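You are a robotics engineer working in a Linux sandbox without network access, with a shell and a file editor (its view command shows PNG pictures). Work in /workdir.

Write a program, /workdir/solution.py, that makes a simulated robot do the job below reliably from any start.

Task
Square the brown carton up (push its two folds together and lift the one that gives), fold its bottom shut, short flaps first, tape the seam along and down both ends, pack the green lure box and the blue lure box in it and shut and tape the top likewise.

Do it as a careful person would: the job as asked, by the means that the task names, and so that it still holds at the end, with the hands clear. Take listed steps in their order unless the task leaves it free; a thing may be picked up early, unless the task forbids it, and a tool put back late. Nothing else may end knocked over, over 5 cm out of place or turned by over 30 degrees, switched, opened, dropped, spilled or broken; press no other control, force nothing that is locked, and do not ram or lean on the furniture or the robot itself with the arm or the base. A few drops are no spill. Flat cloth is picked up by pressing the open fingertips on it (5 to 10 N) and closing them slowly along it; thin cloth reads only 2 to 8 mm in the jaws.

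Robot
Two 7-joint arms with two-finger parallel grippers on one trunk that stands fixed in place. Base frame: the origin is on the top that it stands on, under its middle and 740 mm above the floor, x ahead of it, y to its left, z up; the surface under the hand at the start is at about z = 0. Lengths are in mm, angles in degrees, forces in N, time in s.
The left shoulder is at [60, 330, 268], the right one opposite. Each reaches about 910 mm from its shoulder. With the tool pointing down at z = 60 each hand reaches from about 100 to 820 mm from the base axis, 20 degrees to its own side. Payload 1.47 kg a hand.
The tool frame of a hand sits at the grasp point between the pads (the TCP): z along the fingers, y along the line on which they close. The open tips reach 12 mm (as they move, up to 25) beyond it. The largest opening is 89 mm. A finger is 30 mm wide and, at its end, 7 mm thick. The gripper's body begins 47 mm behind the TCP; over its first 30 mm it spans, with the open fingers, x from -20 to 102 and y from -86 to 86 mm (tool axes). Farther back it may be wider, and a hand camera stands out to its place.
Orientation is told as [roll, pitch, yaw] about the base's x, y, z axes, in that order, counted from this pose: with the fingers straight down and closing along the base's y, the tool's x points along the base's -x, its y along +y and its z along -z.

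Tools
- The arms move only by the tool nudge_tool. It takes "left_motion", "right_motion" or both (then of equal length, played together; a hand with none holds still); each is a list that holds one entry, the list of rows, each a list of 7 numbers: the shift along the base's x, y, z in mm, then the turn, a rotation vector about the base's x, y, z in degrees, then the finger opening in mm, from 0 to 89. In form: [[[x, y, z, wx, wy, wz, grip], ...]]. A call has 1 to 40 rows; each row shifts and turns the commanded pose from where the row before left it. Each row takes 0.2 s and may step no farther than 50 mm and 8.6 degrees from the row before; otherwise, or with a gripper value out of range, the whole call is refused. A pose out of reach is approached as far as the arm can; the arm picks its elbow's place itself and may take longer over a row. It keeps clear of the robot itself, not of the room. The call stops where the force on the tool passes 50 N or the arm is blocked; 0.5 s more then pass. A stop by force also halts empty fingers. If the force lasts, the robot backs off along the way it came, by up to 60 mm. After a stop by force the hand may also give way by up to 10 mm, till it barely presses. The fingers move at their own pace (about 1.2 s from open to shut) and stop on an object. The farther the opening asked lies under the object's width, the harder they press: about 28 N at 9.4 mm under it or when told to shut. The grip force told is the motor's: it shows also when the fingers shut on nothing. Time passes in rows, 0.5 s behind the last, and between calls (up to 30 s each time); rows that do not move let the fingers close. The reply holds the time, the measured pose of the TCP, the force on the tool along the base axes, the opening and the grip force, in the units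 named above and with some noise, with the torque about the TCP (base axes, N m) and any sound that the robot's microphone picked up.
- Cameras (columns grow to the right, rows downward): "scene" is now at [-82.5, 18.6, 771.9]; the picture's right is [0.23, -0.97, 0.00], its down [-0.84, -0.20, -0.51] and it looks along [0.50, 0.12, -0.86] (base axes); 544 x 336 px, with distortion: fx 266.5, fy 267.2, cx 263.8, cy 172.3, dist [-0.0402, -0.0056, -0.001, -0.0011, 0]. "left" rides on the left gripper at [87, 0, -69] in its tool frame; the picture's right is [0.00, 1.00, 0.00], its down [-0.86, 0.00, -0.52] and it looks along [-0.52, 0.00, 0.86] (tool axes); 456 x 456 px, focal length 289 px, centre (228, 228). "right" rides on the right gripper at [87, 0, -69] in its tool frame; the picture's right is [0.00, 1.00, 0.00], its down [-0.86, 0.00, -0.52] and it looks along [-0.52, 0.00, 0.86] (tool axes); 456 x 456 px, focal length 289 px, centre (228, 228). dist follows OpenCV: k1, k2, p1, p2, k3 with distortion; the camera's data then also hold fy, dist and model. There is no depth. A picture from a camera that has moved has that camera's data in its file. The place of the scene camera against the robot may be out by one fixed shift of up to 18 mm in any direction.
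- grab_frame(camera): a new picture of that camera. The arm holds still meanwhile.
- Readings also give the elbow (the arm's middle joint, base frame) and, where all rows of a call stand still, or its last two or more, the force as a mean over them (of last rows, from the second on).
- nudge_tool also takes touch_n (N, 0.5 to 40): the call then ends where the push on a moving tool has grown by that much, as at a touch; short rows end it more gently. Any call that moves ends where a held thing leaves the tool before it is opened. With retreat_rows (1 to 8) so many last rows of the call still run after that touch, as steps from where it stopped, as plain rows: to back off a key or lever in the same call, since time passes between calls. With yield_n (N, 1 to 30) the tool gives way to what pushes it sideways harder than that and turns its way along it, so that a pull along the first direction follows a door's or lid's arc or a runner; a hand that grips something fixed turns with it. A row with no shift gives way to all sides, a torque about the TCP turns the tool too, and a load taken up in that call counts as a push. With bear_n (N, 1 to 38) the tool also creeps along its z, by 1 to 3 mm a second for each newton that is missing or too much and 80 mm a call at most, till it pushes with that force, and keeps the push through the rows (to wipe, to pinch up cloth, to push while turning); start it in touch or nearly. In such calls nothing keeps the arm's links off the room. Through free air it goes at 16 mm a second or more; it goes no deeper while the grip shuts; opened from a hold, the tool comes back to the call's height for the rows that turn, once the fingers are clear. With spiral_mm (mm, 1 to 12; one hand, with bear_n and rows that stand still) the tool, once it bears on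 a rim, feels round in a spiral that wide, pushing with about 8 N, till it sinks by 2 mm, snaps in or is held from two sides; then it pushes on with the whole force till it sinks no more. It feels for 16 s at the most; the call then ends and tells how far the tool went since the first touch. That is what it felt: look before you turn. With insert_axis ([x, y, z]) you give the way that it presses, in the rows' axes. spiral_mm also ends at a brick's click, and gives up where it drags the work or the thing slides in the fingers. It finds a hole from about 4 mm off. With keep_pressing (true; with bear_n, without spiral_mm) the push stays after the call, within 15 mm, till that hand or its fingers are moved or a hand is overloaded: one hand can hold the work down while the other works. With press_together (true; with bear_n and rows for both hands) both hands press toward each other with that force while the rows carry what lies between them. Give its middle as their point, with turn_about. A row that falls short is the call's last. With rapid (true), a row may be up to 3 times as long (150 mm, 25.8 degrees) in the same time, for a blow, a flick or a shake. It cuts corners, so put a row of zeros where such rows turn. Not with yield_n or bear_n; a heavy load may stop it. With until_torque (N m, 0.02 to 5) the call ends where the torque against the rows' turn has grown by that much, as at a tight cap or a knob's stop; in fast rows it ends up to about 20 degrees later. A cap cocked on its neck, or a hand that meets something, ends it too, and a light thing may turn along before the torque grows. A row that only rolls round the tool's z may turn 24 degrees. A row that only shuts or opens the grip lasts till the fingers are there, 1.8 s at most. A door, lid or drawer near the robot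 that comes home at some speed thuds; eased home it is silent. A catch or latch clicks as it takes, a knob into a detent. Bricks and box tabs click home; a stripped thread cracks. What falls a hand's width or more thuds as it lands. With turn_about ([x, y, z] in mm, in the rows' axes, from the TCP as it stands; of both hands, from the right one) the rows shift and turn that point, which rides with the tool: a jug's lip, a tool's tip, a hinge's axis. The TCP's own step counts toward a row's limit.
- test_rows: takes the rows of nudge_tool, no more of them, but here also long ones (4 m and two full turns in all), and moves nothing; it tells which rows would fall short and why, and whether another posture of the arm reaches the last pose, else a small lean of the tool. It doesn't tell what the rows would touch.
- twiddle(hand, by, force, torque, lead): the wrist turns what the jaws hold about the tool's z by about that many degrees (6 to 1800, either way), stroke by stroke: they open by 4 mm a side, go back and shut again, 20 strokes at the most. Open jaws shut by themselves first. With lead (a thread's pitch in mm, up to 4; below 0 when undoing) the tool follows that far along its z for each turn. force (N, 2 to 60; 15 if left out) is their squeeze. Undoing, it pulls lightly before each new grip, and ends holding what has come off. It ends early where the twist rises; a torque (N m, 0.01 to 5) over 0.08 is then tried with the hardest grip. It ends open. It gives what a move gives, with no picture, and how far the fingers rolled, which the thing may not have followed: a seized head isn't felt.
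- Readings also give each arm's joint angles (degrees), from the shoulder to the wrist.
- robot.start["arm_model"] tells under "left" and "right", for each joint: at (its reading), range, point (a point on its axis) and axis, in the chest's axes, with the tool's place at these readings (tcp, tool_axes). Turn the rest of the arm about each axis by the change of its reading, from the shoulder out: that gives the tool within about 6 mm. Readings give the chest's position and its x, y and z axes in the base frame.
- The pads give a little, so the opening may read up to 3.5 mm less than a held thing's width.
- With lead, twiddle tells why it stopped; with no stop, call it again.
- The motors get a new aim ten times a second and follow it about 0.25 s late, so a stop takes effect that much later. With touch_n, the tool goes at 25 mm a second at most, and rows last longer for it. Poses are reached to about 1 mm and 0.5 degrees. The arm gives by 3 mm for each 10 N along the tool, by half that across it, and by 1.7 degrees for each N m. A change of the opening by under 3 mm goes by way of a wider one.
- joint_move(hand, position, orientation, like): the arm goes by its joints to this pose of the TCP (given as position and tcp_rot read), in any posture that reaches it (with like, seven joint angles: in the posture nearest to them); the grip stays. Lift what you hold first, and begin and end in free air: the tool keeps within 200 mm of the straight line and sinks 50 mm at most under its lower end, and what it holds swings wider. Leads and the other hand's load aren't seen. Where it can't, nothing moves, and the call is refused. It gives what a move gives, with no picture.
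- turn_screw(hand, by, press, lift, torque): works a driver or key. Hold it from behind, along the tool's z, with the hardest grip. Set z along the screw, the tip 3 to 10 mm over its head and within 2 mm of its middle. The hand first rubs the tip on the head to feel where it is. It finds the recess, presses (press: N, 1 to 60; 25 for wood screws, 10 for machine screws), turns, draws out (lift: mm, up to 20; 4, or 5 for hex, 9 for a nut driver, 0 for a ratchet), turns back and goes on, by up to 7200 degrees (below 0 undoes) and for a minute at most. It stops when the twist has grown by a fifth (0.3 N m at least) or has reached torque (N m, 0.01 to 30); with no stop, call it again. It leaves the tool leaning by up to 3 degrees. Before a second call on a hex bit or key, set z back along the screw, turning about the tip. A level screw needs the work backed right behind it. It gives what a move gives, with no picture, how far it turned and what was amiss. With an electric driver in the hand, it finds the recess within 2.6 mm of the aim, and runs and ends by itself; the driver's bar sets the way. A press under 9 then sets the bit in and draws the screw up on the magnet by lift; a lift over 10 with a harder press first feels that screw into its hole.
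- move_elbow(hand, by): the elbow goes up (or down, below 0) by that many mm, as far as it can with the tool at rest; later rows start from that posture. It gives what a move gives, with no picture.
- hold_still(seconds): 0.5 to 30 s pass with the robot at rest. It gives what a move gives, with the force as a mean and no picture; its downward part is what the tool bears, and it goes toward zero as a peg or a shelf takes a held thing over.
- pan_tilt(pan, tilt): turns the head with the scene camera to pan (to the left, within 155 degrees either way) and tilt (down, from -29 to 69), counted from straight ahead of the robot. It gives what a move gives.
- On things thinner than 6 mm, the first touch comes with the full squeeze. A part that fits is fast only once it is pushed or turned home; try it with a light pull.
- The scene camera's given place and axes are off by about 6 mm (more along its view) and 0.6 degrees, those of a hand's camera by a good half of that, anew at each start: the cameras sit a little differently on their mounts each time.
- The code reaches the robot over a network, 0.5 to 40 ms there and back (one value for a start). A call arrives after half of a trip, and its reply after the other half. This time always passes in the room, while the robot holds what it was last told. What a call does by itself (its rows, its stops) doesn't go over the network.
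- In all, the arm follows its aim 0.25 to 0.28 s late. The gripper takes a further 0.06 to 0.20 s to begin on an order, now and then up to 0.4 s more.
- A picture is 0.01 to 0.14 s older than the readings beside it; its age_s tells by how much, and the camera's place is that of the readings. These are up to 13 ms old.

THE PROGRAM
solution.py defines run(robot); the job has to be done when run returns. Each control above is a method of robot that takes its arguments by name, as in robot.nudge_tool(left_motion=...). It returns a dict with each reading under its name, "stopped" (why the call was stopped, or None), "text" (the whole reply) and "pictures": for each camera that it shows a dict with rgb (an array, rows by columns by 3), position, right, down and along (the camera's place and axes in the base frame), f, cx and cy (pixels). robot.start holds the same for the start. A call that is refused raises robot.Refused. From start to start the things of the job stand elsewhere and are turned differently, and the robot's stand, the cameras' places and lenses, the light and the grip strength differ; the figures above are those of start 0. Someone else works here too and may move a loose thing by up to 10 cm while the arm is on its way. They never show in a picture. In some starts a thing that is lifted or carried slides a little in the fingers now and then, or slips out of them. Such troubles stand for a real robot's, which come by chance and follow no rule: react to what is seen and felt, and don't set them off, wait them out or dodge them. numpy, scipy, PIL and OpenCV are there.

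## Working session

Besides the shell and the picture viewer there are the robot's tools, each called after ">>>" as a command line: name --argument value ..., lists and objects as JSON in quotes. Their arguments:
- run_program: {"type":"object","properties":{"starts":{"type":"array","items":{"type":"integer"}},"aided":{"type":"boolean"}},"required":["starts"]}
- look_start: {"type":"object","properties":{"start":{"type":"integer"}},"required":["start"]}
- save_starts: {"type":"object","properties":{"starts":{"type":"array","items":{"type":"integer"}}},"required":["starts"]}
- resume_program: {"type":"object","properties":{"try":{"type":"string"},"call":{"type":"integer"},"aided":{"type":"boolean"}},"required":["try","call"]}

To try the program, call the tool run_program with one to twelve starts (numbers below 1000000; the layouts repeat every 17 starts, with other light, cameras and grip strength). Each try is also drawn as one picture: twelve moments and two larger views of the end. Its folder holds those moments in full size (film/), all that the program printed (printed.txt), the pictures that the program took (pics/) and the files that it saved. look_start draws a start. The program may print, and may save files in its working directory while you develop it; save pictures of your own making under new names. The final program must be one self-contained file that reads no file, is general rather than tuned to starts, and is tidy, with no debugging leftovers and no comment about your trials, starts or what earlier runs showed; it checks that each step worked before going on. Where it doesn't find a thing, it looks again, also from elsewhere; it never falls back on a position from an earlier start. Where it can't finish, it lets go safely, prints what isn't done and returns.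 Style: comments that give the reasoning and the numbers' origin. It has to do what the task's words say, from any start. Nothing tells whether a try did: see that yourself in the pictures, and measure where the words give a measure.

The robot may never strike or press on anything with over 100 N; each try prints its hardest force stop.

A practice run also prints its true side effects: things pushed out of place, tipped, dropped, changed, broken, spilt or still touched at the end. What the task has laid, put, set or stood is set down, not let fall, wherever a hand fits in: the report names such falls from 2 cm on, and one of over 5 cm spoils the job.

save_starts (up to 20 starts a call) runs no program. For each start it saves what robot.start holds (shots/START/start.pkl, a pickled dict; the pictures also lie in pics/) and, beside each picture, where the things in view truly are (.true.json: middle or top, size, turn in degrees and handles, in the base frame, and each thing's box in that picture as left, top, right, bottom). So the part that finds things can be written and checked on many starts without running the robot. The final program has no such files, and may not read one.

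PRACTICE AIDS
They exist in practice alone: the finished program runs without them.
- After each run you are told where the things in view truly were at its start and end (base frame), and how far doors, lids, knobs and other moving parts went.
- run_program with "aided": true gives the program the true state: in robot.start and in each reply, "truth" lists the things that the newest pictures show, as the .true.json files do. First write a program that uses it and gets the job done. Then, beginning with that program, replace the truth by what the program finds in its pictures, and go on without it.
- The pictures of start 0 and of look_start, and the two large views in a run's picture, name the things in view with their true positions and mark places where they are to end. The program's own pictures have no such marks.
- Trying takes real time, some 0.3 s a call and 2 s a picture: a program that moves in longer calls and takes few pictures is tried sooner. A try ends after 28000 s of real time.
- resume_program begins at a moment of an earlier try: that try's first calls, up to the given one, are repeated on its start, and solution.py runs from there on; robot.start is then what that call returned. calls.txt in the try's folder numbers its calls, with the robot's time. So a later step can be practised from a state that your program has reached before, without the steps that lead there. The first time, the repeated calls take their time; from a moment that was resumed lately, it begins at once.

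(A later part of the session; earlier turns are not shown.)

>>> run_program --starts '[112,115,116,118,119,122,123,101,105]' --aided true

```text
start 112: the program ran to its end; ended at 945 s after 520 calls; force stops 1, the hardest at 54 N; side effects: none; picture: runs/093_start112/film.png
truly, at the start (base frame, mm): green lure box middle [239.0, 184.0, 16.0], turned 12.0 degrees; brown carton inside top [93.0, -15.0, 79.0], turned -86.0 degrees; blue lure box middle [215.0, 334.0, 16.0], turned 152.0 degrees; carton leaflet middle [584.0, -113.0, 133.0], turned -91.0 degrees; red tape gun middle [187.0, -471.0, 29.0], turned 7.0 degrees; teal t-shirt middle [626.0, -530.0, 39.0]; shirt basket middle [622.0, -526.0, 35.0], turned -90.0 degrees; brown carton back top flap middle [221.0, -156.0, 11.0], turned to 0.0 degrees (shut 90.0, open 0.0); red sock middle [420.0, -620.0, 24.0]; brown carton back wall middle [140.0, -162.0, 11.0], turned to 178.0 degrees (shut 90.0, open 0.0)
truly, at the end (base frame, mm): brown carton middle [377.0, 25.0, 45.0], turned -76.0 degrees; green lure box middle [317.0, -22.0, 58.0], turned -39.0 degrees; blue lure box middle [278.0, 28.0, 61.0], turned 129.0 degrees; red tape gun middle [274.0, -511.0, 29.0], turned 12.0 degrees; red sock middle [437.0, 413.0, 22.0]; red sock middle [420.0, -620.0, 24.0]; brown carton left top flap middle [279.0, 101.0, 119.0], turned to 23.1 degrees (shut 90.0, open 0.0); teal t-shirt middle [626.0, -530.0, 39.0]; shirt basket middle [622.0, -526.0, 35.0], turned -90.0 degrees; brown carton left wall middle [276.0, 115.0, 45.0], turned to 89.7 degrees (shut 90.0, open 0.0); brown carton right top flap middle [328.0, -100.0, 122.0], turned to 2.9 degrees (shut 90.0, open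 0.0)
truly, parts that move: brown carton back top flap turns from 90 (shut) to 0 (open) degrees: 0 at the start, 0 to 3.7 on the way, 1.5 at the end; brown carton back wall turns from 90 (shut) to 0 (open) degrees: 178 at the start, 49.3 to 178 on the way, 90.3 at the end; brown carton front top flap turns from 90 (shut) to 0 (open) degrees: 0 at the start, -2.4 to 1.8 on the way, 1.4 at the end; brown carton left top flap turns from 90 (shut) to 0 (open) degrees: 0 at the start, 0 to 51.9 on the way, 23.1 at the end; brown carton right top flap turns from 90 (shut) to 0 (open) degrees: -0 at the start, -18.8 to 26.8 on the way, 2.9 at the end; brown carton left wall turns from 90 (shut) to 0 (open) degrees: 2 at the start, 2 to 130.7 on the way, 89.7 at the end; brown carton right wall turns from 90 (shut) to 0 (open) degrees: 2 at the start, 2 to 130.7 on the way, 89.7 at the end; brown carton back bottom flap turns from 90 (shut) to 0 (open) degrees: 0 at the start, -1.2 to 90.3 on the way, 90 at the end
Could not pack the blue lure box: the lure box has landed on something.
Could not fold the top: the far flap jams on a short one.
Could not fold the top: the far flap jams on a short one.
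Could not fold the top: the far flap jams on a short one.
Could not fold the top: the far flap jams on a short one.
Could not fold the top: stopped in row 16 (left hand): the force on the tool passed its limit at 54 N (the readings are from after the stop); the commanded pose is now the measured one.
Not done: fold the top; tape the top; put the tape gun back

start 115: the program ran to its end; ended at 834 s after 492 calls; force stops 0; side effects: none; picture: runs/093_start115/film.png
truly, at the start (base frame, mm): green lure box middle [299.0, 163.0, 16.0], turned 111.0 degrees; brown carton inside top [121.0, -77.0, 79.0], turned -73.0 degrees; blue lure box middle [111.0, 149.0, 16.0], turned -171.0 degrees; carton leaflet middle [583.0, -216.0, 133.0], turned -82.0 degrees; brown carton back top flap middle [279.0, -184.0, 11.0], turned to 0.0 degrees (shut 90.0, open 0.0); red sock middle [437.0, 313.0, 22.0]; brown carton front top flap middle [234.0, -41.0, 2.0], turned to 0.0 degrees (shut 90.0, open 0.0); yellow wiping cloth middle [581.0, 126.0, 22.0]; brown carton left top flap middle [220.0, -9.0, 8.0], turned to 0.0 degrees (shut 90.0, open 0.0); brown carton back wall middle [202.0, -209.0, 11.0], turned to 178.0 degrees (shut 90.0, open 0.0); blue wiping cloth middle [624.0, 268.0, 21.0]; washing basket middle [622.0, 214.0, 25.0], turned -90.0 degrees; brown carton left wall middle [146.0, -32.0, 8.0], turned to 2.0 degrees (shut 90.0, open 0.0); brown carton back bottom flap middle [124.0, -233.0, 11.0], turned to 0.0 degrees (shut 90.0, open 0.0); brown carton front bottom flap middle [79.0, -90.0, 2.0], turned to 0.0 degrees (shut 90.0, open 0.0); brown carton left bottom flap middle [72.0, -55.0, 8.0], turned to 0.0 degrees (shut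 90.0, open 0.0)
truly, at the end (base frame, mm): brown carton middle [376.0, -31.0, 45.0], turned -88.0 degrees; green lure box middle [302.0, -31.0, 23.0], turned 122.0 degrees; brown carton inside top [299.0, -33.0, 8.0], turned -88.0 degrees; blue lure box middle [298.0, -25.0, 55.0], turned 122.0 degrees; red tape gun middle [207.0, -564.0, 29.0], turned 33.0 degrees; red sock middle [437.0, 313.0, 22.0]; red sock middle [420.0, -720.0, 24.0]; carton leaflet middle [583.0, -216.0, 133.0], turned -82.0 degrees; teal t-shirt middle [626.0, -630.0, 39.0]; brown carton right wall middle [302.0, -145.0, 45.0], turned to 89.8 degrees (shut 90.0, open 0.0)
truly, parts that move: brown carton back top flap turns from 90 (shut) to 0 (open) degrees: 0 at the start, 0 to 90.3 on the way, 90 at the end; brown carton front top flap turns from 90 (shut) to 0 (open) degrees: 0 at the start, -1.6 to 90.3 on the way, 90 at the end; brown carton left top flap turns from 90 (shut) to 0 (open) degrees: 0 at the start, 0 to 95.4 on the way, 89.7 at the end; brown carton back wall turns from 90 (shut) to 0 (open) degrees: 178 at the start, 49 to 178 on the way, 90.2 at the end; brown carton left wall turns from 90 (shut) to 0 (open) degrees: 2 at the start, 2 to 131 on the way, 89.8 at the end; brown carton back bottom flap turns from 90 (shut) to 0 (open) degrees: 0 at the start, -1.2 to 90.3 on the way, 90 at the end; brown carton front bottom flap turns from 90 (shut) to 0 (open) degrees: 0 at the start, 0 to 90.3 on the way, 90 at the end; brown carton left bottom flap turns from 90 (shut) to 0 (open) degrees: 0 at the start, -5.9 to 147.3 on the way, 89.7 at the end
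Could not slide the carton into place and set the head camera: the fingers landed on something beside the green lure box.
Could not pack the blue lure box: stopped in row 7 (right hand): the held thing left the tool; the commanded pose is now the measured one.
The carton is packed and taped.

start 116: the program ran to its end; ended at 807 s after 463 calls; force stops 0; side effects: none; picture: runs/093_start116/film.png
truly, at the start (base frame, mm): green lure box middle [220.0, 101.0, 16.0], turned -159.0 degrees; brown carton inside top [92.0, -118.0, 79.0], turned -103.0 degrees; blue lure box middle [291.0, 314.0, 16.0], turned -31.0 degrees; red sock middle [437.0, 363.0, 22.0]; yellow wiping cloth middle [581.0, 176.0, 22.0]; carton leaflet middle [589.0, -160.0, 133.0], turned -94.0 degrees; washing basket middle [622.0, 264.0, 25.0], turned -90.0 degrees; brown carton left top flap middle [211.0, -110.0, 8.0], turned to 0.0 degrees (shut 90.0, open 0.0); blue wiping cloth middle [624.0, 318.0, 21.0]; brown carton front top flap middle [207.0, -145.0, 2.0], turned to 0.0 degrees (shut 90.0, open 0.0); brown carton left wall middle [136.0, -92.0, 8.0], turned to 2.0 degrees (shut 90.0, open 0.0); brown carton back top flap middle [174.0, -291.0, 11.0], turned to 0.0 degrees (shut 90.0, open 0.0); brown carton back wall middle [95.0, -273.0, 11.0], turned to 178.0 degrees (shut 90.0, open 0.0); brown carton left bottom flap middle [60.0, -75.0, 8.0], turned to 0.0 degrees (shut 90.0, open 0.0)
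truly, at the end (base frame, mm): brown carton middle [383.0, -33.0, 45.0], turned -91.0 degrees; green lure box middle [312.0, -46.0, 23.0], turned 120.0 degrees; blue lure box middle [304.0, -23.0, 55.0], turned -60.0 degrees; red tape gun middle [198.0, -489.0, 29.0], turned -13.0 degrees; red sock middle [437.0, 363.0, 22.0]; red sock middle [420.0, -670.0, 24.0]; teal t-shirt middle [626.0, -580.0, 39.0]; shirt basket middle [622.0, -576.0, 35.0], turned -90.0 degrees
truly, parts that move: brown carton left top flap turns from 90 (shut) to 0 (open) degrees: 0 at the start, 0 to 95.2 on the way, 89.7 at the end; brown carton front top flap turns from 90 (shut) to 0 (open) degrees: 0 at the start, -2 to 90.3 on the way, 90 at the end; brown carton left wall turns from 90 (shut) to 0 (open) degrees: 2 at the start, 2 to 130.1 on the way, 89.7 at the end; brown carton back top flap turns from 90 (shut) to 0 (open) degrees: 0 at the start, -0.3 to 90.3 on the way, 90 at the end; brown carton back wall turns from 90 (shut) to 0 (open) degrees: 178 at the start, 49.9 to 178 on the way, 90.3 at the end; brown carton left bottom flap turns from 90 (shut) to 0 (open) degrees: 0 at the start, -6.1 to 146.1 on the way, 89.7 at the end; brown carton front bottom flap turns from 90 (shut) to 0 (open) degrees: 0 at the start, 0 to 90.3 on the way, 90 at the end; brown carton back bottom flap turns from 90 (shut) to 0 (open) degrees: 0 at the start, -1.2 to 90.3 on the way, 90 at the end
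The carton is packed and taped.

start 118: the program ran to its end; ended at 783 s after 443 calls; force stops 0; side effects: none; picture: runs/093_start118/film.png
truly, at the start (base frame, mm): green lure box middle [129.0, 113.0, 16.0], turned -36.0 degrees; brown carton inside top [117.0, -91.0, 79.0], turned -107.0 degrees; blue lure box middle [299.0, 316.0, 16.0], turned -98.0 degrees; carton leaflet middle [556.0, -166.0, 133.0], turned -92.0 degrees; red sock middle [437.0, 363.0, 22.0]; brown carton left top flap middle [237.0, -92.0, 8.0], turned to 0.0 degrees (shut 90.0, open 0.0); brown carton front top flap middle [230.0, -126.0, 2.0], turned to 0.0 degrees (shut 90.0, open 0.0); yellow wiping cloth middle [581.0, 176.0, 22.0]; brown carton left wall middle [163.0, -69.0, 8.0], turned to 2.0 degrees (shut 90.0, open 0.0); blue wiping cloth middle [624.0, 318.0, 21.0]; washing basket middle [622.0, 264.0, 25.0], turned -90.0 degrees; brown carton back top flap middle [186.0, -270.0, 11.0], turned to 0.0 degrees (shut 90.0, open 0.0); brown carton back wall middle [108.0, -245.0, 11.0], turned to 178.0 degrees (shut 90.0, open 0.0); brown carton left bottom flap middle [89.0, -46.0, 8.0], turned to 0.0 degrees (shut 90.0, open 0.0); brown carton front bottom flap middle [75.0, -78.0, 2.0], turned to 0.0 degrees (shut 90.0, open 0.0)
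truly, at the end (base frame, mm): brown carton middle [382.0, -32.0, 45.0], turned -89.0 degrees; blue lure box middle [305.0, -25.0, 55.0], turned -58.0 degrees; red tape gun middle [188.0, -501.0, 29.0], turned 11.0 degrees; red sock middle [437.0, 363.0, 22.0]; red sock middle [420.0, -670.0, 24.0]; teal t-shirt middle [626.0, -580.0, 39.0]; shirt basket middle [622.0, -576.0, 35.0], turned -90.0 degrees
truly, parts that move: brown carton left top flap turns from 90 (shut) to 0 (open) degrees: 0 at the start, 0 to 95.4 on the way, 89.7 at the end; brown carton front top flap turns from 90 (shut) to 0 (open) degrees: 0 at the start, -2.4 to 90.3 on the way, 90 at the end; brown carton left wall turns from 90 (shut) to 0 (open) degrees: 2 at the start, 2 to 130.3 on the way, 89.8 at the end; brown carton back top flap turns from 90 (shut) to 0 (open) degrees: 0 at the start, 0 to 90.3 on the way, 90 at the end; brown carton back wall turns from 90 (shut) to 0 (open) degrees: 178 at the start, 49.7 to 178 on the way, 90.2 at the end; brown carton left bottom flap turns from 90 (shut) to 0 (open) degrees: 0 at the start, -6 to 149.8 on the way, 89.7 at the end; brown carton front bottom flap turns from 90 (shut) to 0 (open) degrees: 0 at the start, 0 to 90.3 on the way, 90 at the end; brown carton right top flap turns from 90 (shut) to 0 (open) degrees: -0 at the start, -0 to 92.8 on the way, 89.7 at the end
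The carton is packed and taped.

start 119: the program ran to its end; ended at 806 s after 458 calls; force stops 0; side effects: none; picture: runs/093_start119/film.png
truly, at the start (base frame, mm): green lure box middle [296.0, 145.0, 16.0], turned 12.0 degrees; brown carton inside top [203.0, -73.0, 79.0], turned -3.0 degrees; blue lure box middle [223.0, 287.0, 16.0], turned 149.0 degrees; red sock middle [437.0, 363.0, 22.0]; carton leaflet middle [585.0, -163.0, 133.0], turned -86.0 degrees; blue wiping cloth middle [624.0, 318.0, 21.0]; yellow wiping cloth middle [581.0, 176.0, 22.0]; washing basket middle [622.0, 264.0, 25.0], turned -90.0 degrees; brown carton right bottom flap middle [385.0, -123.0, 4.0], turned to -0.0 degrees (shut 90.0, open 0.0); brown carton back bottom flap middle [350.0, -125.0, 11.0], turned to 0.0 degrees (shut 90.0, open 0.0); red tape gun middle [189.0, -512.0, 29.0], turned 12.0 degrees; brown carton back top flap middle [358.0, 38.0, 11.0], turned to 0.0 degrees (shut 90.0, open 0.0); teal t-shirt middle [626.0, -580.0, 39.0]; brown carton back wall middle [354.0, -43.0, 11.0], turned to 178.0 degrees (shut 90.0, open 0.0); shirt basket middle [622.0, -576.0, 35.0], turned -90.0 degrees; brown carton front bottom flap middle [200.0, -117.0, 2.0], turned to 0.0 degrees (shut 90.0, open 0.0)
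truly, at the end (base frame, mm): green lure box middle [295.0, -15.0, 23.0], turned -60.0 degrees; brown carton inside top [301.0, -30.0, 8.0], turned -90.0 degrees; red tape gun middle [199.0, -508.0, 29.0], turned 12.0 degrees; red sock middle [437.0, 363.0, 22.0]; red sock middle [420.0, -670.0, 24.0]; teal t-shirt middle [626.0, -580.0, 39.0]; shirt basket middle [622.0, -576.0, 35.0], turned -90.0 degrees
truly, parts that move: brown carton right bottom flap turns from 90 (shut) to 0 (open) degrees: -0 at the start, -0.9 to 147.3 on the way, 89.7 at the end; brown carton back bottom flap turns from 90 (shut) to 0 (open) degrees: 0 at the start, 0 to 90.3 on the way, 90 at the end; brown carton back top flap turns from 90 (shut) to 0 (open) degrees: 0 at the start, -0.7 to 90.3 on the way, 90 at the end; brown carton back wall turns from 90 (shut) to 0 (open) degrees: 178 at the start, 49.2 to 178 on the way, 90.6 at the end; brown carton front bottom flap turns from 90 (shut) to 0 (open) degrees: 0 at the start, 0 to 90.3 on the way, 90 at the end; brown carton left bottom flap turns from 90 (shut) to 0 (open) degrees: 0 at the start, -6 to 147.4 on the way, 89.7 at the end; brown carton left wall turns from 90 (shut) to 0 (open) degrees: 2 at the start, 2 to 130.8 on the way, 89.4 at the end; brown carton left top flap turns from 90 (shut) to 0 (open) degrees: 0 at the start, 0 to 96.4 on the way, 89.7 at the end
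The carton is packed and taped.

start 122: the program ran to its end; ended at 642 s after 377 calls; force stops 0; side effects: none; picture: runs/093_start122/film.png
truly, at the start (base frame, mm): green lure box middle [201.0, 44.0, 16.0], turned -157.0 degrees; brown carton inside top [87.0, -141.0, 79.0], turned -102.0 degrees; blue lure box middle [188.0, 212.0, 16.0], turned 109.0 degrees; carton leaflet middle [549.0, -221.0, 133.0], turned -93.0 degrees; brown carton back top flap middle [171.0, -312.0, 11.0], turned to 0.0 degrees (shut 90.0, open 0.0); red tape gun middle [239.0, -555.0, 29.0], turned 17.0 degrees; yellow wiping cloth middle [581.0, 126.0, 22.0]; brown carton front top flap middle [202.0, -165.0, 2.0], turned to 0.0 degrees (shut 90.0, open 0.0); brown carton left top flap middle [206.0, -130.0, 8.0], turned to 0.0 degrees (shut 90.0, open 0.0); brown carton back wall middle [92.0, -295.0, 11.0], turned to 178.0 degrees (shut 90.0, open 0.0); washing basket middle [622.0, 214.0, 25.0], turned -90.0 degrees; teal t-shirt middle [626.0, -630.0, 39.0]; red sock middle [437.0, 313.0, 22.0]; shirt basket middle [622.0, -626.0, 35.0], turned -90.0 degrees; blue wiping cloth middle [624.0, 268.0, 21.0]; brown carton left wall middle [130.0, -114.0, 8.0], turned to 2.0 degrees (shut 90.0, open 0.0)
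truly, at the end (base frame, mm): brown carton middle [379.0, -35.0, 45.0], turned -90.0 degrees; green lure box middle [304.0, -42.0, 23.0], turned 120.0 degrees; brown carton inside top [303.0, -35.0, 8.0], turned -90.0 degrees; blue lure box middle [226.0, 240.0, 25.0], turned 111.0 degrees; red tape gun middle [273.0, -508.0, 29.0], turned 13.0 degrees; red sock middle [437.0, 313.0, 22.0]; brown carton right top flap middle [302.0, -147.0, 122.0], turned to -0.0 degrees (shut 90.0, open 0.0); red sock middle [420.0, -720.0, 24.0]; carton leaflet middle [549.0, -221.0, 133.0], turned -93.0 degrees; brown carton left top flap middle [303.0, 77.0, 122.0], turned to 0.3 degrees (shut 90.0, open 0.0); teal t-shirt middle [626.0, -630.0, 39.0]; brown carton right wall middle [302.0, -147.0, 45.0], turned to 89.7 degrees (shut 90.0, open 0.0)
truly, parts that move: brown carton back top flap turns from 90 (shut) to 0 (open) degrees: 0 at the start, 0 to 2.4 on the way, 0.7 at the end; brown carton front top flap turns from 90 (shut) to 0 (open) degrees: 0 at the start, -1.5 to 1.5 on the way, -1.4 at the end; brown carton left top flap turns from 90 (shut) to 0 (open) degrees: 0 at the start, 0 to 0.4 on the way, 0.3 at the end; brown carton back wall turns from 90 (shut) to 0 (open) degrees: 178 at the start, 49.5 to 178 on the way, 90.3 at the end; brown carton left wall turns from 90 (shut) to 0 (open) degrees: 2 at the start, 2 to 130.5 on the way, 89.7 at the end; brown carton left bottom flap turns from 90 (shut) to 0 (open) degrees: 0 at the start, -6 to 144.4 on the way, 89.9 at the end; brown carton front bottom flap turns from 90 (shut) to 0 (open) degrees: 0 at the start, 0 to 90.3 on the way, 90.2 at the end; brown carton back bottom flap turns from 90 (shut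) to 0 (open) degrees: 0 at the start, -1.3 to 90.3 on the way, 89.9 at the end
Could not slide the carton into place and set the head camera: the blue lure box is not in the fingers.
Could not pack the blue lure box: the blue lure box is not where it was.
Could not pack the blue lure box: the blue lure box is not where it was.
Could not pack the blue lure box: the blue lure box is not where it was.
Could not pack the blue lure box: the blue lure box is not where it was.
Could not pack the blue lure box: the blue lure box is not where it was.
Not done: pack the blue lure box; fold the top; tape the top; put the tape gun back

start 123: the program ran to its end; ended at 800 s after 446 calls; force stops 0; side effects: none; picture: runs/093_start123/film.png
truly, at the start (base frame, mm): green lure box middle [215.0, 125.0, 16.0], turned -12.0 degrees; brown carton inside top [177.0, -76.0, 79.0], turned -80.0 degrees; blue lure box middle [106.0, 224.0, 16.0], turned 7.0 degrees; carton leaflet middle [551.0, -158.0, 133.0], turned -83.0 degrees; brown carton back top flap middle [319.0, -203.0, 11.0], turned to 0.0 degrees (shut 90.0, open 0.0); red sock middle [437.0, 363.0, 22.0]; brown carton front top flap middle [294.0, -56.0, 2.0], turned to 0.0 degrees (shut 90.0, open 0.0); brown carton left top flap middle [284.0, -22.0, 8.0], turned to 0.0 degrees (shut 90.0, open 0.0); brown carton back wall middle [239.0, -217.0, 11.0], turned to 178.0 degrees (shut 90.0, open 0.0); yellow wiping cloth middle [581.0, 176.0, 22.0]; brown carton left wall middle [208.0, -35.0, 8.0], turned to 2.0 degrees (shut 90.0, open 0.0); washing basket middle [622.0, 264.0, 25.0], turned -90.0 degrees; blue wiping cloth middle [624.0, 318.0, 21.0]; brown carton back bottom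 flap middle [159.0, -231.0, 11.0], turned to 0.0 degrees (shut 90.0, open 0.0); brown carton front bottom flap middle [133.0, -83.0, 2.0], turned to 0.0 degrees (shut 90.0, open 0.0); brown carton left bottom flap middle [131.0, -48.0, 8.0], turned to 0.0 degrees (shut 90.0, open 0.0)
truly, at the end (base frame, mm): brown carton middle [376.0, -28.0, 45.0], turned -90.0 degrees; blue lure box middle [299.0, -36.0, 55.0], turned -59.0 degrees; red tape gun middle [224.0, -503.0, 29.0], turned 15.0 degrees; red sock middle [437.0, 363.0, 22.0]; red sock middle [420.0, -670.0, 24.0]; teal t-shirt middle [626.0, -580.0, 39.0]; shirt basket middle [622.0, -576.0, 35.0], turned -90.0 degrees
truly, parts that move: brown carton back top flap turns from 90 (shut) to 0 (open) degrees: 0 at the start, 0 to 90.3 on the way, 90 at the end; brown carton front top flap turns from 90 (shut) to 0 (open) degrees: 0 at the start, -1.2 to 90.3 on the way, 90 at the end; brown carton left top flap turns from 90 (shut) to 0 (open) degrees: 0 at the start, 0 to 97.4 on the way, 89.7 at the end; brown carton back wall turns from 90 (shut) to 0 (open) degrees: 178 at the start, 49.7 to 178 on the way, 91 at the end; brown carton left wall turns from 90 (shut) to 0 (open) degrees: 2 at the start, 2 to 130.3 on the way, 89 at the end; brown carton back bottom flap turns from 90 (shut) to 0 (open) degrees: 0 at the start, 0 to 90.3 on the way, 90 at the end; brown carton front bottom flap turns from 90 (shut) to 0 (open) degrees: 0 at the start, 0 to 90.3 on the way, 90 at the end; brown carton left bottom flap turns from 90 (shut) to 0 (open) degrees: 0 at the start, -5.9 to 146.9 on the way, 89.7 at the end
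The carton is packed and taped.

start 101: the program ran to its end; ended at 779 s after 434 calls; force stops 0; side effects: none; picture: runs/093_start101/film.png
truly, at the start (base frame, mm): green lure box middle [129.0, 113.0, 16.0], turned -36.0 degrees; brown carton inside top [117.0, -91.0, 79.0], turned -107.0 degrees; blue lure box middle [299.0, 316.0, 16.0], turned -98.0 degrees; carton leaflet middle [556.0, -166.0, 133.0], turned -92.0 degrees; red sock middle [437.0, 363.0, 22.0]; blue wiping cloth middle [624.0, 318.0, 21.0]; washing basket middle [622.0, 264.0, 25.0], turned -90.0 degrees; yellow wiping cloth middle [581.0, 176.0, 22.0]; brown carton left top flap middle [237.0, -92.0, 8.0], turned to 0.0 degrees (shut 90.0, open 0.0); brown carton front top flap middle [230.0, -126.0, 2.0], turned to 0.0 degrees (shut 90.0, open 0.0); brown carton left wall middle [163.0, -69.0, 8.0], turned to 2.0 degrees (shut 90.0, open 0.0); brown carton back top flap middle [186.0, -270.0, 11.0], turned to 0.0 degrees (shut 90.0, open 0.0)
truly, at the end (base frame, mm): green lure box middle [302.0, -46.0, 23.0], turned 122.0 degrees; brown carton inside top [299.0, -34.0, 8.0], turned -89.0 degrees; red tape gun middle [187.0, -504.0, 29.0], turned 12.0 degrees; red sock middle [437.0, 363.0, 22.0]; red sock middle [420.0, -670.0, 24.0]; teal t-shirt middle [626.0, -580.0, 39.0]; shirt basket middle [622.0, -576.0, 35.0], turned -90.0 degrees; brown carton right wall middle [301.0, -146.0, 45.0], turned to 89.5 degrees (shut 90.0, open 0.0)
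truly, parts that move: brown carton left top flap turns from 90 (shut) to 0 (open) degrees: 0 at the start, 0 to 95.8 on the way, 89.7 at the end; brown carton front top flap turns from 90 (shut) to 0 (open) degrees: 0 at the start, -2.3 to 90.3 on the way, 90 at the end; brown carton left wall turns from 90 (shut) to 0 (open) degrees: 2 at the start, 2 to 131 on the way, 89.5 at the end; brown carton back top flap turns from 90 (shut) to 0 (open) degrees: 0 at the start, 0 to 90.3 on the way, 90 at the end; brown carton right top flap turns from 90 (shut) to 0 (open) degrees: -0 at the start, -0 to 93.3 on the way, 89.7 at the end; brown carton left bottom flap turns from 90 (shut) to 0 (open) degrees: 0 at the start, -6 to 147.3 on the way, 89.7 at the end; brown carton front bottom flap turns from 90 (shut) to 0 (open) degrees: 0 at the start, 0 to 90.3 on the way, 90 at the end; brown carton back wall turns from 90 (shut) to 0 (open) degrees: 178 at the start, 49 to 178 on the way, 90.5 at the end
The carton is packed and taped.

start 105: the program ran to its end; ended at 880 s after 525 calls; force stops 0; side effects: none; picture: runs/093_start105/film.png
truly, at the start (base frame, mm): green lure box middle [201.0, 44.0, 16.0], turned -157.0 degrees; brown carton inside top [87.0, -140.0, 79.0], turned -102.0 degrees; blue lure box middle [188.0, 212.0, 16.0], turned 109.0 degrees; yellow wiping cloth middle [581.0, 126.0, 22.0]; carton leaflet middle [550.0, -220.0, 133.0], turned -93.0 degrees; washing basket middle [622.0, 214.0, 25.0], turned -90.0 degrees; red sock middle [437.0, 313.0, 22.0]; blue wiping cloth middle [623.0, 269.0, 21.0]; red tape gun middle [239.0, -555.0, 29.0], turned 17.0 degrees; brown carton back top flap middle [172.0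, -312.0, 11.0], turned to 0.0 degrees (shut 90.0, open 0.0); brown carton front top flap middle [203.0, -165.0, 2.0], turned to 0.0 degrees (shut 90.0, open 0.0); brown carton left top flap middle [206.0, -130.0, 8.0], turned to 0.0 degrees (shut 90.0, open 0.0); teal t-shirt middle [626.0, -629.0, 39.0]; shirt basket middle [622.0, -626.0, 35.0], turned -90.0 degrees; brown carton back wall middle [92.0, -295.0, 11.0], turned to 178.0 degrees (shut 90.0, open 0.0); brown carton left wall middle [130.0, -114.0, 8.0], turned to 2.0 degrees (shut 90.0, open 0.0)
truly, at the end (base frame, mm): brown carton middle [377.0, -22.0, 45.0], turned -89.0 degrees; red tape gun middle [235.0, -555.0, 29.0], turned 17.0 degrees; red sock middle [437.0, 313.0, 22.0]; red sock middle [421.0, -720.0, 24.0]; carton leaflet middle [550.0, -220.0, 133.0], turned -93.0 degrees; teal t-shirt middle [626.0, -629.0, 39.0]
truly, parts that move: brown carton back top flap turns from 90 (shut) to 0 (open) degrees: 0 at the start, -0.1 to 90.3 on the way, 90.1 at the end; brown carton front top flap turns from 90 (shut) to 0 (open) degrees: 0 at the start, -1.6 to 90.3 on the way, 90 at the end; brown carton left top flap turns from 90 (shut) to 0 (open) degrees: 0 at the start, 0 to 96.7 on the way, 89.7 at the end; brown carton back wall turns from 90 (shut) to 0 (open) degrees: 178 at the start, 51.4 to 178 on the way, 90.4 at the end; brown carton left wall turns from 90 (shut) to 0 (open) degrees: 2 at the start, 2 to 128.6 on the way, 89.6 at the end; brown carton left bottom flap turns from 90 (shut) to 0 (open) degrees: 0 at the start, -6 to 147.6 on the way, 89.7 at the end; brown carton front bottom flap turns from 90 (shut) to 0 (open) degrees: 0 at the start, 0 to 90.3 on the way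, 90 at the end; brown carton back bottom flap turns from 90 (shut) to 0 (open) degrees: 0 at the start, -1.2 to 90.3 on the way, 90 at the end
Could not tape the top: stopped (right hand): the held thing left the tool; the commanded pose is now the measured one.
Could not fetch the tape gun: the right hand cannot reach [ 164. -251.  148.].
The carton is packed and taped.
```

```bash
cd /workdir/dev; grep -n "=====" ../runs/093_start112/log.txt | head -20; cat lg; awk '/===== 8 /,/===== 10 /' ../runs/093_start112/log.txt | cut -c1-190 | head -90
```

```text
1:===== 0 look over the bench call 0
19:===== 1 slide the carton into place and set the head camera call 11
79:===== 2 square the carton up call 51
108:===== 3 stand it bottom up call 73
131:===== 4 set it square call 88
153:===== 5 fold the bottom call 105
177:===== 6 tape the bottom call 125
298:===== 7 turn the carton over call 228
344:===== 8 pack the green lure box call 264
376:===== 9 pack the blue lure box call 288
430:===== 9 pack the blue lure box call 327
460:===== 10 fold the top call 349
481:===== 10 fold the top call 366
502:===== 10 fold the top call 383
549:===== 10 fold the top call 425
594:===== 10 fold the top call 465
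648:===== end call 513
#!/bin/bash
# lg batch/start from to
r=/workdir/runs/${1%/*}_start${1#*/}/log.txt
awk -v a=$2 -v b=$3 '/^#/{n=substr($1,2)+0} n>=a&&n<=b' $r | if [ -z "$ALL" ]; then sed 's/blue@[^ ]* //; s/green@[^ ]* //; s/redt@[^ ]*//'; else cat; fi | sed 's/ \["(.*//; s/nudge //; s/  */ /g' | cut -c1-${W:-150}
===== 8 pack the green lure box call 264
#265 484s pic scene blue@[215,334,16]y152t0 brown@[380,-35,45]y-90t90 green@[171,181,16]y0t0 redt@[274,-511,29]y12t0
   > find_standing (0.98 [302.5 -35.9] y90.1 skew0.5 (0, 0, 0))
#266 484s pic scene blue@[215,334,16]y152t0 brown@[380,-35,45]y-90t90 green@[171,181,16]y0t0 redt@[274,-511,29]y12t0
   > find_lure green (0.89 [171.7 181.6  16. ] y-1.0)
   > plan_lure green (28.23 right y-1.0 0 ([302.5 -29.9  44. ] ..))
#267 487s nudge R [ 345 -478  345] F[-0.6  0.4  0. ] w79.4   
#268 490s joint R [292  38 371] F[0.4 0.2 0.2] w79.4 q[ 61 -19   0 117 -10  68  31]   
#269 492s joint R [183 166 156] F[-0.2  0.  -0.7] w79.4 q[ 75  12   0 114   0  53  76]   
#270 492s pic right bbf:89.9 blue@[215,334,16]y152t0 brown@[380,-35,45]y-90t90 bw:90.3 fbf:90.2 green@[171,181,16]y0t0 lbf:89.9 rbf:89.9
   > lure_below right ([175.8 179.7  16. ] y1.0)
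#271 494s nudge R [176 182  80] F[ 0.5 -1.2  0.4] w79.4   
#272 496s nudge R [175 180  35] F[-0.1 -0.3  1.2] w79.4 {'touch_n': 6}  
#273 498s nudge R [175 180  36] F[0.1 0.  0.8] w49.1 g26   
#274 498s pic right bbf:89.9 blue@[215,334,16]y152t0 brown@[380,-35,45]y-90t90 bw:90.3 fbf:90.2 green@[269,180,16]y-1t0 lbf:89.9 rbf:89.9
   > lure_centred right False
#275 499s nudge R [175 180  36] F[ 0.6  0.1 -0.8] w80.2   
#276 501s nudge R [186 168 157] F[-0.4 -0.8 -0.5] w80.2   
#277 501s pic right bbf:89.9 blue@[215,334,16]y152t0 brown@[380,-35,45]y-90t90 bw:90.3 fbf:90.2 green@[269,180,16]y-1t0 lbf:89.9 rbf:89.9
   > lure_below right ([213.7 178.9  16. ] y-1.0)
#278 502s nudge R [216 180  80] F[ 0.  -0.5  0.7] w80.2   
#279 504s nudge R [214 180  36] F[0.6 0.2 0.3] w80.2 {'touch_n': 6}  
#280 506s nudge R [213 180  37] F[-0.2 -0.6  2.5] w49.3 g26   
#281 508s nudge R [213 180 225] F[-0.9 -0.8 -1.3] w49.3 g26   
#282 510s nudge R [301 -28 233] F[ 1.5  0.5 -0.8] w49.3 g26   
#283 518s nudge R [303 -28  68] F[-0.7  0.2 -0.3] w48.9 g26 {'touch_n': 8}  
#284 520s nudge R [303 -29  51] F[-0.4 -0.5 -0.9] w48.9 g26 {'touch_n': 3} STOP row 9 (right hand): the force on the tool changed by as much as  
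#285 521s nudge R [303 -29  51] F[-1.  -0.4 -0.2] w55.9   
#286 524s nudge R [302 -30 242] F[ 0.3 -0.3 -0.2] w55.9   
#287 524s pic right bbf:89.9 blue@[215,334,16]y152t0 brown@[384,-38,45]y-88t90 bw:90.2 fbf:90.2 green@[325,-70,64]y-60t33 lbf:89.8 rbf:89.9
   > lure_below right ([298.  -29.3  24. ] y124.1)
#288 527s joint R [ 345 -478  345] F[0.8 0.8 0. ] w55.9 q[ 14 -37 -29 125 -16  87  -8]   
===== 9 pack the blue lure box call 288
#289 527s pic scene blue@[215,334,16]y152t0 brown@[384,-38,45]y-88t90 green@[325,-70,64]y-60t33 redt@[274,-511,29]y12t0
   > find_standing (0.87 [306.3 -42.9] y91.7 skew0.6 (0, 0, 0))
#290 527s pic scene blue@[215,334,16]y152t0 brown@[384,-38,45]y-88t90 green@[325,-70,64]y-60t33 redt@[274,-511,29]y12t0
   > find_lure blue (0.70 [215.5 336.   16. ] y151.0)
   > plan_lure blue (-999.88 left y151.0 0 ([306.5 -48.9  76. ] ..))
   > parking_place blue ([265. 345.  16.] y0.0)
#291 527s pic scene blue@[215,334,16]y152t0 brown@[384,-38,45]y-88t90 green@[325,-70,64]y-60t33 redt@[274,-511,29]y12t0
   > find_lure blue (0.71 [215.6 335.8  16. ] y151.0)
   > plan_lure blue (24.93 left y151.0 14 ([295.8 345.   37.4] ..))
#292 531s nudge L [302 445 330] F[-0.4 -0.5 -0.2] w79.6   
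#293 534s joint L [263 319 157] F[0.2 0.1 0.3] w79.6 q[  75  -74  -55  156  -46  100 -152]   
#294 534s pic left bbf:89.9 blue@[215,334,16]y152t0 brown@[384,-38,45]y-88t90 bw:90.2 green@[325,-70,64]y-60t33 lbf:89.8 redt@[274,-511,29]y12t0
   > lure_below left ([214.7 334.   16. ] y153.0)
#295 535s nudge L [242 321  83] F[-0.4 -0.1  0.3] w79.6   
#296 538s nudge L [242 320  38] F[-0.9  0.7  0.3] w79.6 {'touch_n': 6}  
#297 540s nudge L [242 320  38] F[0.8 0.5 2.4] w49.4 g26   
#298 541s nudge L [248 322  80] F[ 1.   0.6 -1. ] w49.4 g26   
#299 542s nudge L [296 346  80] F[-0.4  0.3  0.1] w49.4 g26   
#300 543s nudge L [296 345  62] F[ 0.4  0.4 -1.5] w49.4 g26 {'touch_n': 8}  
#301 545s nudge L [295 345  51] F[-0.6 -0.2 -0.6] w49.4 g26 {'touch_n': 3} STOP row 7 (left hand): the force on the tool changed by as much as w 
#302 547s nudge L [297 345  39] F[1.4 1.1 3.1] w49.4 g27 {'touch_n': 8}  
#303 548s nudge L [297 345  39] F[ 0.1  0.1 -0.7] w75.3   
#304 550s nudge L [297 345 148] F[-0.4 -1.   0. ] w75.3   
#305 554s joint L [302 445 331] F[ 0.4  0.1 -0.5] w75.3 q[ 32 -56 -34 133 -27  96   7]   
#306 554s pic scene blue@[267,345,16]y-180t0 brown@[384,-38,45]y-88t90 green@[325,-70,64]y-60t33 redt@[274,-511,29]y12t0
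   > find_standing (0.87 [306.3 -42.9] y91.8 skew0.6 (0, 0, 0))
#307 554s pic scene blue@[267,345,16]y-180t0 brown@[384,-38,45]y-88t90 green@[325,-70,64]y-60t33 redt@[274,-511,29]y12t0
   > find_lure blue (0.81 [260.8 347.   16. ] y1.0)
   > plan_lure blue (15.83 left y-179.0 0 ([306.4 -48.9  76. ] ..))
#308 556s nudge L [302 445 330] F[-0.6 -0.6  0.4] w80.1   
#309 560s joint L [269 348 156] F[ 0.5 -0.5  0.5] w80.1 q[  61  -92  -52  164  -54  102 -129]   
#310 560s pic left blue@[267,345,16]y-180t0 brown@[384,-38,45]y-88t90 bw:90.2 green@[325,-70,64]y-60t33 lbf:89.8 redt@[274,-511,29]y12t0
   > lure_below left ([266.9 345.2  16. ] y1.0)
#311 561s nudge L [266 347  81] F[-0.4 -0.2 -0.9] w80.2   
#312 563s nudge L [268 345  35] F[-0.4 -0.4 -0.5] w79.8 {'touch_n': 6}  
#313 565s nudge L [268 344  35] F[-0.7  0.5 -0.5] w48.7 g26   
#314 565s pic left bbf:89.9 blue@[267,344,16]y-179t0 brown@[384,-38,45]y-88t90 bw:90.2 fbf:90.2 green@[325,-70,64]y-60t33 lbf:89.8 redt@[274,-511,29]y12t0
   > lure_centred left True
#315 567s nudge L [275 346 225] F[-0.3 -0.4 -0.2] w48.7 g26   
#316 571s nudge L [308 -49 266] F[ 0.2 -0.8 -0.8] w48.7 g26   
#317 578s nudge L [307 -49 103] F[-0.3 -0.7  3.2] w48.7 g26 {'touch_n': 8}  
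#318 579s nudge L [307 -49  97] F[ 0.9 -0.1 -0.2] w48.7 g26 {'touch_n': 3} STOP row 5 (left hand): the force on the tool changed by as much as w 
#319 580s nudge L [307 -49  96] F[-0.8  1.2 -1.1] w48.7 g26 {'touch_n': 8} STOP row 3 (left hand): the force on the tool changed by as much as w 
TROUBLE the lure box has landed on something ["('pack the blue lure box', lambda: self.pack('blue')), ('fol", 'hand = self.carry_lure(name, plan, 190, 56)']
#320 580s pic scene bbf:89.9 blue@[306,-47,80]y122t33 brown@[385,-40,45]y-88t90 bw:90.2 fbf:90.1 green@[325,-73,62]y-60t33 lbf:89.8 rbf:89.8 redt@[274,-511,29]y12t0
PRINT Could not pack the blue lure box: the lure box has landed on something.
#321 586s nudge L [274 343 226] F[ 1.3  0.5 -0.8] w48.7 g26   
#322 593s nudge L [269 346  73] F[ 0.6  0.2 -0.6] w48.7 g26 {'touch_n': 8} STOP row 33 (left hand): the force on the tool changed by as much as  
#323 594s nudge L [268 346  69] F[ 0.  -0.3 -1. ] w48.7 g26 {'touch_n': 8} STOP row 5 (left hand): the force on the tool changed by as much as w 
#324 596s nudge L [268 346  69] F[-0.4 -0.6  0.8] w75.4   
#325 598s nudge L [268 346 259] F[-0.3  0.3 -0.2] w75.4   
#326 599s nudge L [268 346 296] F[-0.5 -0.9 -0.5] w75.4   
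#327 602s joint L [301 445 331] F[ 0.  -0.2  0.5] w75.4 q[ 32 -56 -33 133 -27  96   7]   
===== 9 pack the blue lure box call 327
#328 602s pic scene blue@[277,347,16]y-179t0 brown@[385,-40,45]y-88t90 green@[325,-73,63]y-60t33 redt@[274,-511,29]y12t0
   > find_standing (0.87 [306.7 -46.7] y91.8 skew1.3 (0, 0, 0))
#329 602s pic scene blue@[277,347,16]y-179t0 brown@[385,-40,45]y-88t90 green@[325,-73,63]y-60t33 redt@[274,-511,29]y12t0
```

```bash
cd /workdir/dev; awk '/===== 1 /,/===== 2 /' ../runs/093_start122/log.txt | grep -v find_lying | cut -c1-170 | head -80
```

```text
===== 1 slide the carton into place and set the head camera call 12
#13 17s pic scene blue@[188,212,16]y109t0 green@[201,44,16]y-157t0 redt@[239,-555,29]y17t0
#14 17s pic scene blue@[188,212,16]y109t0 green@[201,44,16]y-157t0 redt@[239,-555,29]y17t0
   > find_lure green (0.86 [201.1  46.4  16. ] y22.0)
#15 17s pic scene blue@[188,212,16]y109t0 green@[201,44,16]y-157t0 redt@[239,-555,29]y17t0
   > find_lure blue (0.92 [190.3 220.5  16. ] y110.0)
   > parking_place blue ([235. 240.  16.] y90.0)
#16 17s pic scene blue@[188,212,16]y109t0 green@[201,44,16]y-157t0 redt@[239,-555,29]y17t0
   > find_lure blue (0.90 [190.3 219.9  16. ] y110.0)
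   > plan_lure blue (29.40 right y-70.0 0 ([235. 240.  36.] ..))
#17 20s nudge R [ 344 -478  345] F[ 0.1  0.6 -0.4] w79.8   
#18 24s joint R [212 202 156] F[ 0.  -0.7  0. ] w79.8 q[ 81  20  -8 103   3  56 142]   
#19 24s pic right blue@[188,212,16]y109t0 green@[201,44,16]y-157t0
   > lure_below right ([192.5 207.9  16. ] y110.0)
#20 25s nudge R [193 210  83] F[-0.1  0.3 -0.7] w79.8   
#21 27s nudge R [193 209  40] F[-1.8 -1.3  4.2] w80.3 {'touch_n': 6}  
#22 29s nudge R [193 207  36] F[ 0.  -0.8 -0.4] w0.0 g22   
TROUBLE the blue lure box is not in the fingers ['fold, across = self.place_flat()', 'self.make_room([flat_block(*place) for place in self.drag_wa']
#23 29s pic scene blue@[226,240,25]y111t90 green@[201,44,16]y-157t0
PRINT Could not slide the carton into place and set the head camera: the blue lure box is not in the fingers.
#24 32s nudge R [193 208 296] F[ 0.1  0.3 -0.2] w0.0 g23   
#25 34s joint R [295  28 445] F[ 0.3 -0.1  0.4] w0.0 g23 q[ 63 -17  -1 103  -9  81  65]   
#26 37s joint R [ 344 -478  344] F[0.4 0.3 0.3] w0.0 g22 q[ 15 -38 -30 126 -17  86  -8]   
===== 1 slide the carton into place and set the head camera call 26
#27 37s pic scene blue@[226,240,25]y111t90 green@[201,44,16]y-157t0 redt@[239,-555,29]y17t0
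#28 37s pic scene blue@[226,240,25]y111t90 green@[201,44,16]y-157t0 redt@[239,-555,29]y17t0
   > find_lure green (0.87 [203.1  47.4  16. ] y22.0)
#29 37s pic scene blue@[226,240,25]y111t90 green@[201,44,16]y-157t0 redt@[239,-555,29]y17t0
   > find_lure blue (0.78 [220.3 249.4  16. ] y111.0)
   > parking_place green ([ 70. 120.  16.] y0.0)
#30 37s pic scene blue@[226,240,25]y111t90 green@[201,44,16]y-157t0 redt@[239,-555,29]y17t0
   > find_lure green (0.86 [200.7  46.6  16. ] y22.0)
   > plan_lure green (22.65 right y22.0 0 ([ 70. 120.  36.] ..))
#31 42s nudge R [ 344 -478  344] F[0.3 0.6 0. ] w80.2   
#32 44s joint R [200  47 156] F[ 0.2  0.  -0.6] w80.2 q[ 15 -12  53 137  12  50  38]   
#33 44s pic right blue@[226,240,25]y111t90 brown@[123,-148,2]y-102t0 bw:178.0 green@[201,44,16]y-157t0
   > lure_below right ([201.5  44.7  16. ] y22.0)
#34 45s nudge R [202  45  82] F[0.8 0.3 0. ] w80.2   
#35 48s nudge R [201  44  37] F[-0.8  0.2 -0.1] w80.2 {'touch_n': 6}  
#36 50s nudge R [201  44  37] F[0.4 0.2 0.7] w49.5 g27   
#37 50s pic right blue@[226,240,25]y111t90 brown@[123,-148,2]y-102t0 bw:178.0 green@[201,44,16]y-157t0
   > lure_centred right True
#38 51s nudge R [202  44  80] F[0.5 0.9 0.1] w49.5 g27   
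#39 52s nudge R [ 72 120  80] F[-0.3 -0.9 -1.4] w49.5 g27   
#40 54s nudge R [ 71 119  62] F[-0.2  0.4 -0.1] w49.5 g27 {'touch_n': 8}  
#41 57s nudge R [ 70 120  37] F[-0.2 -0.4  1.7] w49.5 g27 {'touch_n': 3} STOP row 12 (right hand): the force on the tool changed by as much as 
#42 58s nudge R [ 70 120  37] F[ 0.1 -0.2 -1. ] w75.3   
#43 60s nudge R [ 71 119 147] F[ 0.2  0.1 -0.2] w75.3   
#44 62s joint R [433 -56 369] F[ 0.4  0.1 -0.1] w75.3 q[ 32 -19   9 121 -16  57  51]   
#45 64s joint R [ 343 -477  344] F[ 0.   0.1 -0.6] w75.3 q[ 14 -38 -29 126 -16  86  -8]   
#46 64s pic scene blue@[226,240,25]y111t90 brown@[123,-148,2]y-102t0 green@[70,120,16]y-179t0 redt@[239,-555,29]y17t0
   > find_lure green (0.89 [ 66.9 127.5  16. ] y1.0)
#47 64s pic scene blue@[226,240,25]y111t90 brown@[123,-148,2]y-102t0 green@[70,120,16]y-179t0 redt@[239,-555,29]y17t0
   > find_lure blue (0.77 [220.8 248.9  16. ] y111.0)
#48 64s pic scene blue@[226,240,25]y111t90 brown@[123,-148,2]y-102t0 green@[70,120,16]y-179t0 redt@[239,-555,29]y17t0
#49 68s joint L [ 119 -173  140] F[-0.5 -0.2 -0.7] w88.8 q[ 84   2   0 139  44  12 120]   
#50 69s nudge L [ 119 -174   42] F[ 0.5  0.3 -0.8] w88.8   
#51 71s nudge L [ 119 -174   30] F[-0.6  1.1  1.5] w88.8 {'touch_n': 3} STOP row 6 (left hand): the force on the tool changed by as much as w 
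#52 76s nudge L [319 -47  29] F[-5.4 -3.9 23.8] w89.7 {'bear_n': 8}  
#53 77s nudge L [318 -40 138] F[ 1.4 -0.4 -0.9] w88.7   
#54 79s joint L [301 446 330] F[ 0.4  0.5 -0.5] w88.7 q[ 32 -56 -33 133 -27  96   7]   
#55 79s pic scene blue@[226,240,25]y111t90 brown@[313,-21,2]y-90t0 green@[70,120,16]y-179t0 redt@[239,-555,29]y17t0
#56 79s pic scene blue@[226,240,25]y111t90 brown@[313,-21,2]y-90t0 green@[70,120,16]y-179t0 redt@[239,-555,29]y17t0
   > find_lure green (0.85 [ 66.3 125.8  16. ] y-1.0)
#57 79s pic scene blue@[226,240,25]y111t90 brown@[313,-21,2]y-90t0 green@[70,120,16]y-179t0 redt@[239,-555,29]y17t0
   > find_lure blue (0.78 [220.2 249.4  16. ] y111.0)
#58 79s pic scene blue@[226,240,25]y111t90 brown@[313,-21,2]y-90t0 green@[70,120,16]y-179t0 redt@[239,-555,29]y17t0
#59 84s joint L [318 -38 135] F[-0.5 -0.5 -0.4] w88.7 q[ 36   3  18 129  -1  47 -33]   
#60 85s nudge L [317 -37  36] F[-0.2 -0.1  1.2] w88.7   
#61 86s nudge L [319 -37  24] F[-0.2 -0.7  1.2] w88.7 {'touch_n': 3} STOP row 6 (left hand): the force on the tool changed by as much as w 
#62 89s nudge L [321 -28  24] F[ 0.2 -3.3  7.4] w89.3 {'bear_n': 8}  
#63 91s nudge L [318 -26 138] F[ 0.1 -0.4 -0.6] w88.6   
#64 93s joint L [301 445 330] F[ 0.8 -0.7  0.9] w88.6 q[ 32 -56 -33 133 -27  96   7]   
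#65 93s pic scene blue@[226,240,25]y111t90 brown@[315,-13,2]y-90t0 green@[70,120,16]y-179t0 redt@[239,-555,29]y17t0
#66 93s pic scene blue@[226,240,25]y111t90 brown@[315,-13,2]y-90t0 green@[70,120,16]y-179t0 redt@[239,-555,29]y17t0
   > find_lure green (0.89 [ 69.3 126.2  16. ] y0.0)
#67 93s pic scene blue@[226,240,25]y111t90 brown@[315,-13,2]y-90t0 green@[70,120,16]y-179t0 redt@[239,-555,29]y17t0
   > find_lure blue (0.77 [220.6 249.2  16. ] y111.0)
#68 93s pic scene blue@[226,240,25]y111t90 brown@[315,-13,2]y-90t0 green@[70,120,16]y-179t0 redt@[239,-555,29]y17t0
#69 93s pic scene blue@[226,240,25]y111t90 brown@[315,-13,2]y-90t0 green@[70,120,16]y-179t0 redt@[239,-555,29]y17t0
```

```bash
cd /workdir/dev; awk '/===== 9 /,0' ../runs/093_start122/log.txt | grep -v find_standing | cut -c1-150 | head -10; grep "pic" ../runs/093_start112/log.txt | awk '{print $1,$4}' | sed -n '/#329/,/#350/p' | paste -sd' '; cat sp.py
```

```text
===== 9 pack the blue lure box call 306
#307 552s pic scene blue@[226,240,25]y111t90 brown@[379,-35,45]y-90t90 green@[304,-42,23]y120t0 redt@[273,-508,29]y13t0
#308 552s pic scene blue@[226,240,25]y111t90 brown@[379,-35,45]y-90t90 green@[304,-42,23]y120t0 redt@[273,-508,29]y13t0
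   > find_lure blue (0.75 [217.9 245.7  16. ] y111.0)
   > plan_lure blue (29.72 right y111.0 0 ([303.5 -41.1  76. ] ..))
#309 555s nudge R [ 344 -478  345] F[0.8 0.1 0.3] w79.6   
#310 558s joint R [ 444 -152  340] F[0.1 0.4 1. ] w79.6 q[ 62 -22 -28 120 -18  70 -16]   
#311 560s joint R [237 234 156] F[ 0.2 -0.1  0.5] w79.9 q[102  32 -37  91  21  63 -51]   
#312 560s pic right bbf:89.9 blue@[226,240,25]y111t90 brown@[379,-35,45]y-90t90 bw:90.3 fbf:90.2 green@[304,-42,23]y120t0 lbf:89.9 rbf:89.9
   > lure_below right None
#329 scene #331 left #333 scene #336 left #340 left #348 left #350 scene
# sp.py run n1 n2 ... [scale cols]: show frames
import sys; from ds import *
import os
S=float(os.environ.get('S',1)); C=int(os.environ.get('C',3))
ims=[]
for a in sys.argv[1:]:
    r,ns=a.split('#'); b,s=r.split('/')
    for n in ns.split(','):
        d=pickle.load(open(f'/workdir/runs/{b}_start{s}/frame_{int(n):03d}.pkl','rb')); im=d['pic']['rgb']
        if d['camera']=='scene' and os.environ.get('CROP'): im=im[40:290,130:430]
        ims.append(tag(big(np.clip(im*1.25,0,255).astype(np.uint8),S),f'{r}#{n}'))
show(ims,min(C,len(ims)))
```

```bash
cd /workdir/dev; S=.8 C=4 python3 sp.py "093/122#19,312,307,37" "093/112#277,287,289,348"
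```

```text
(no output)
```

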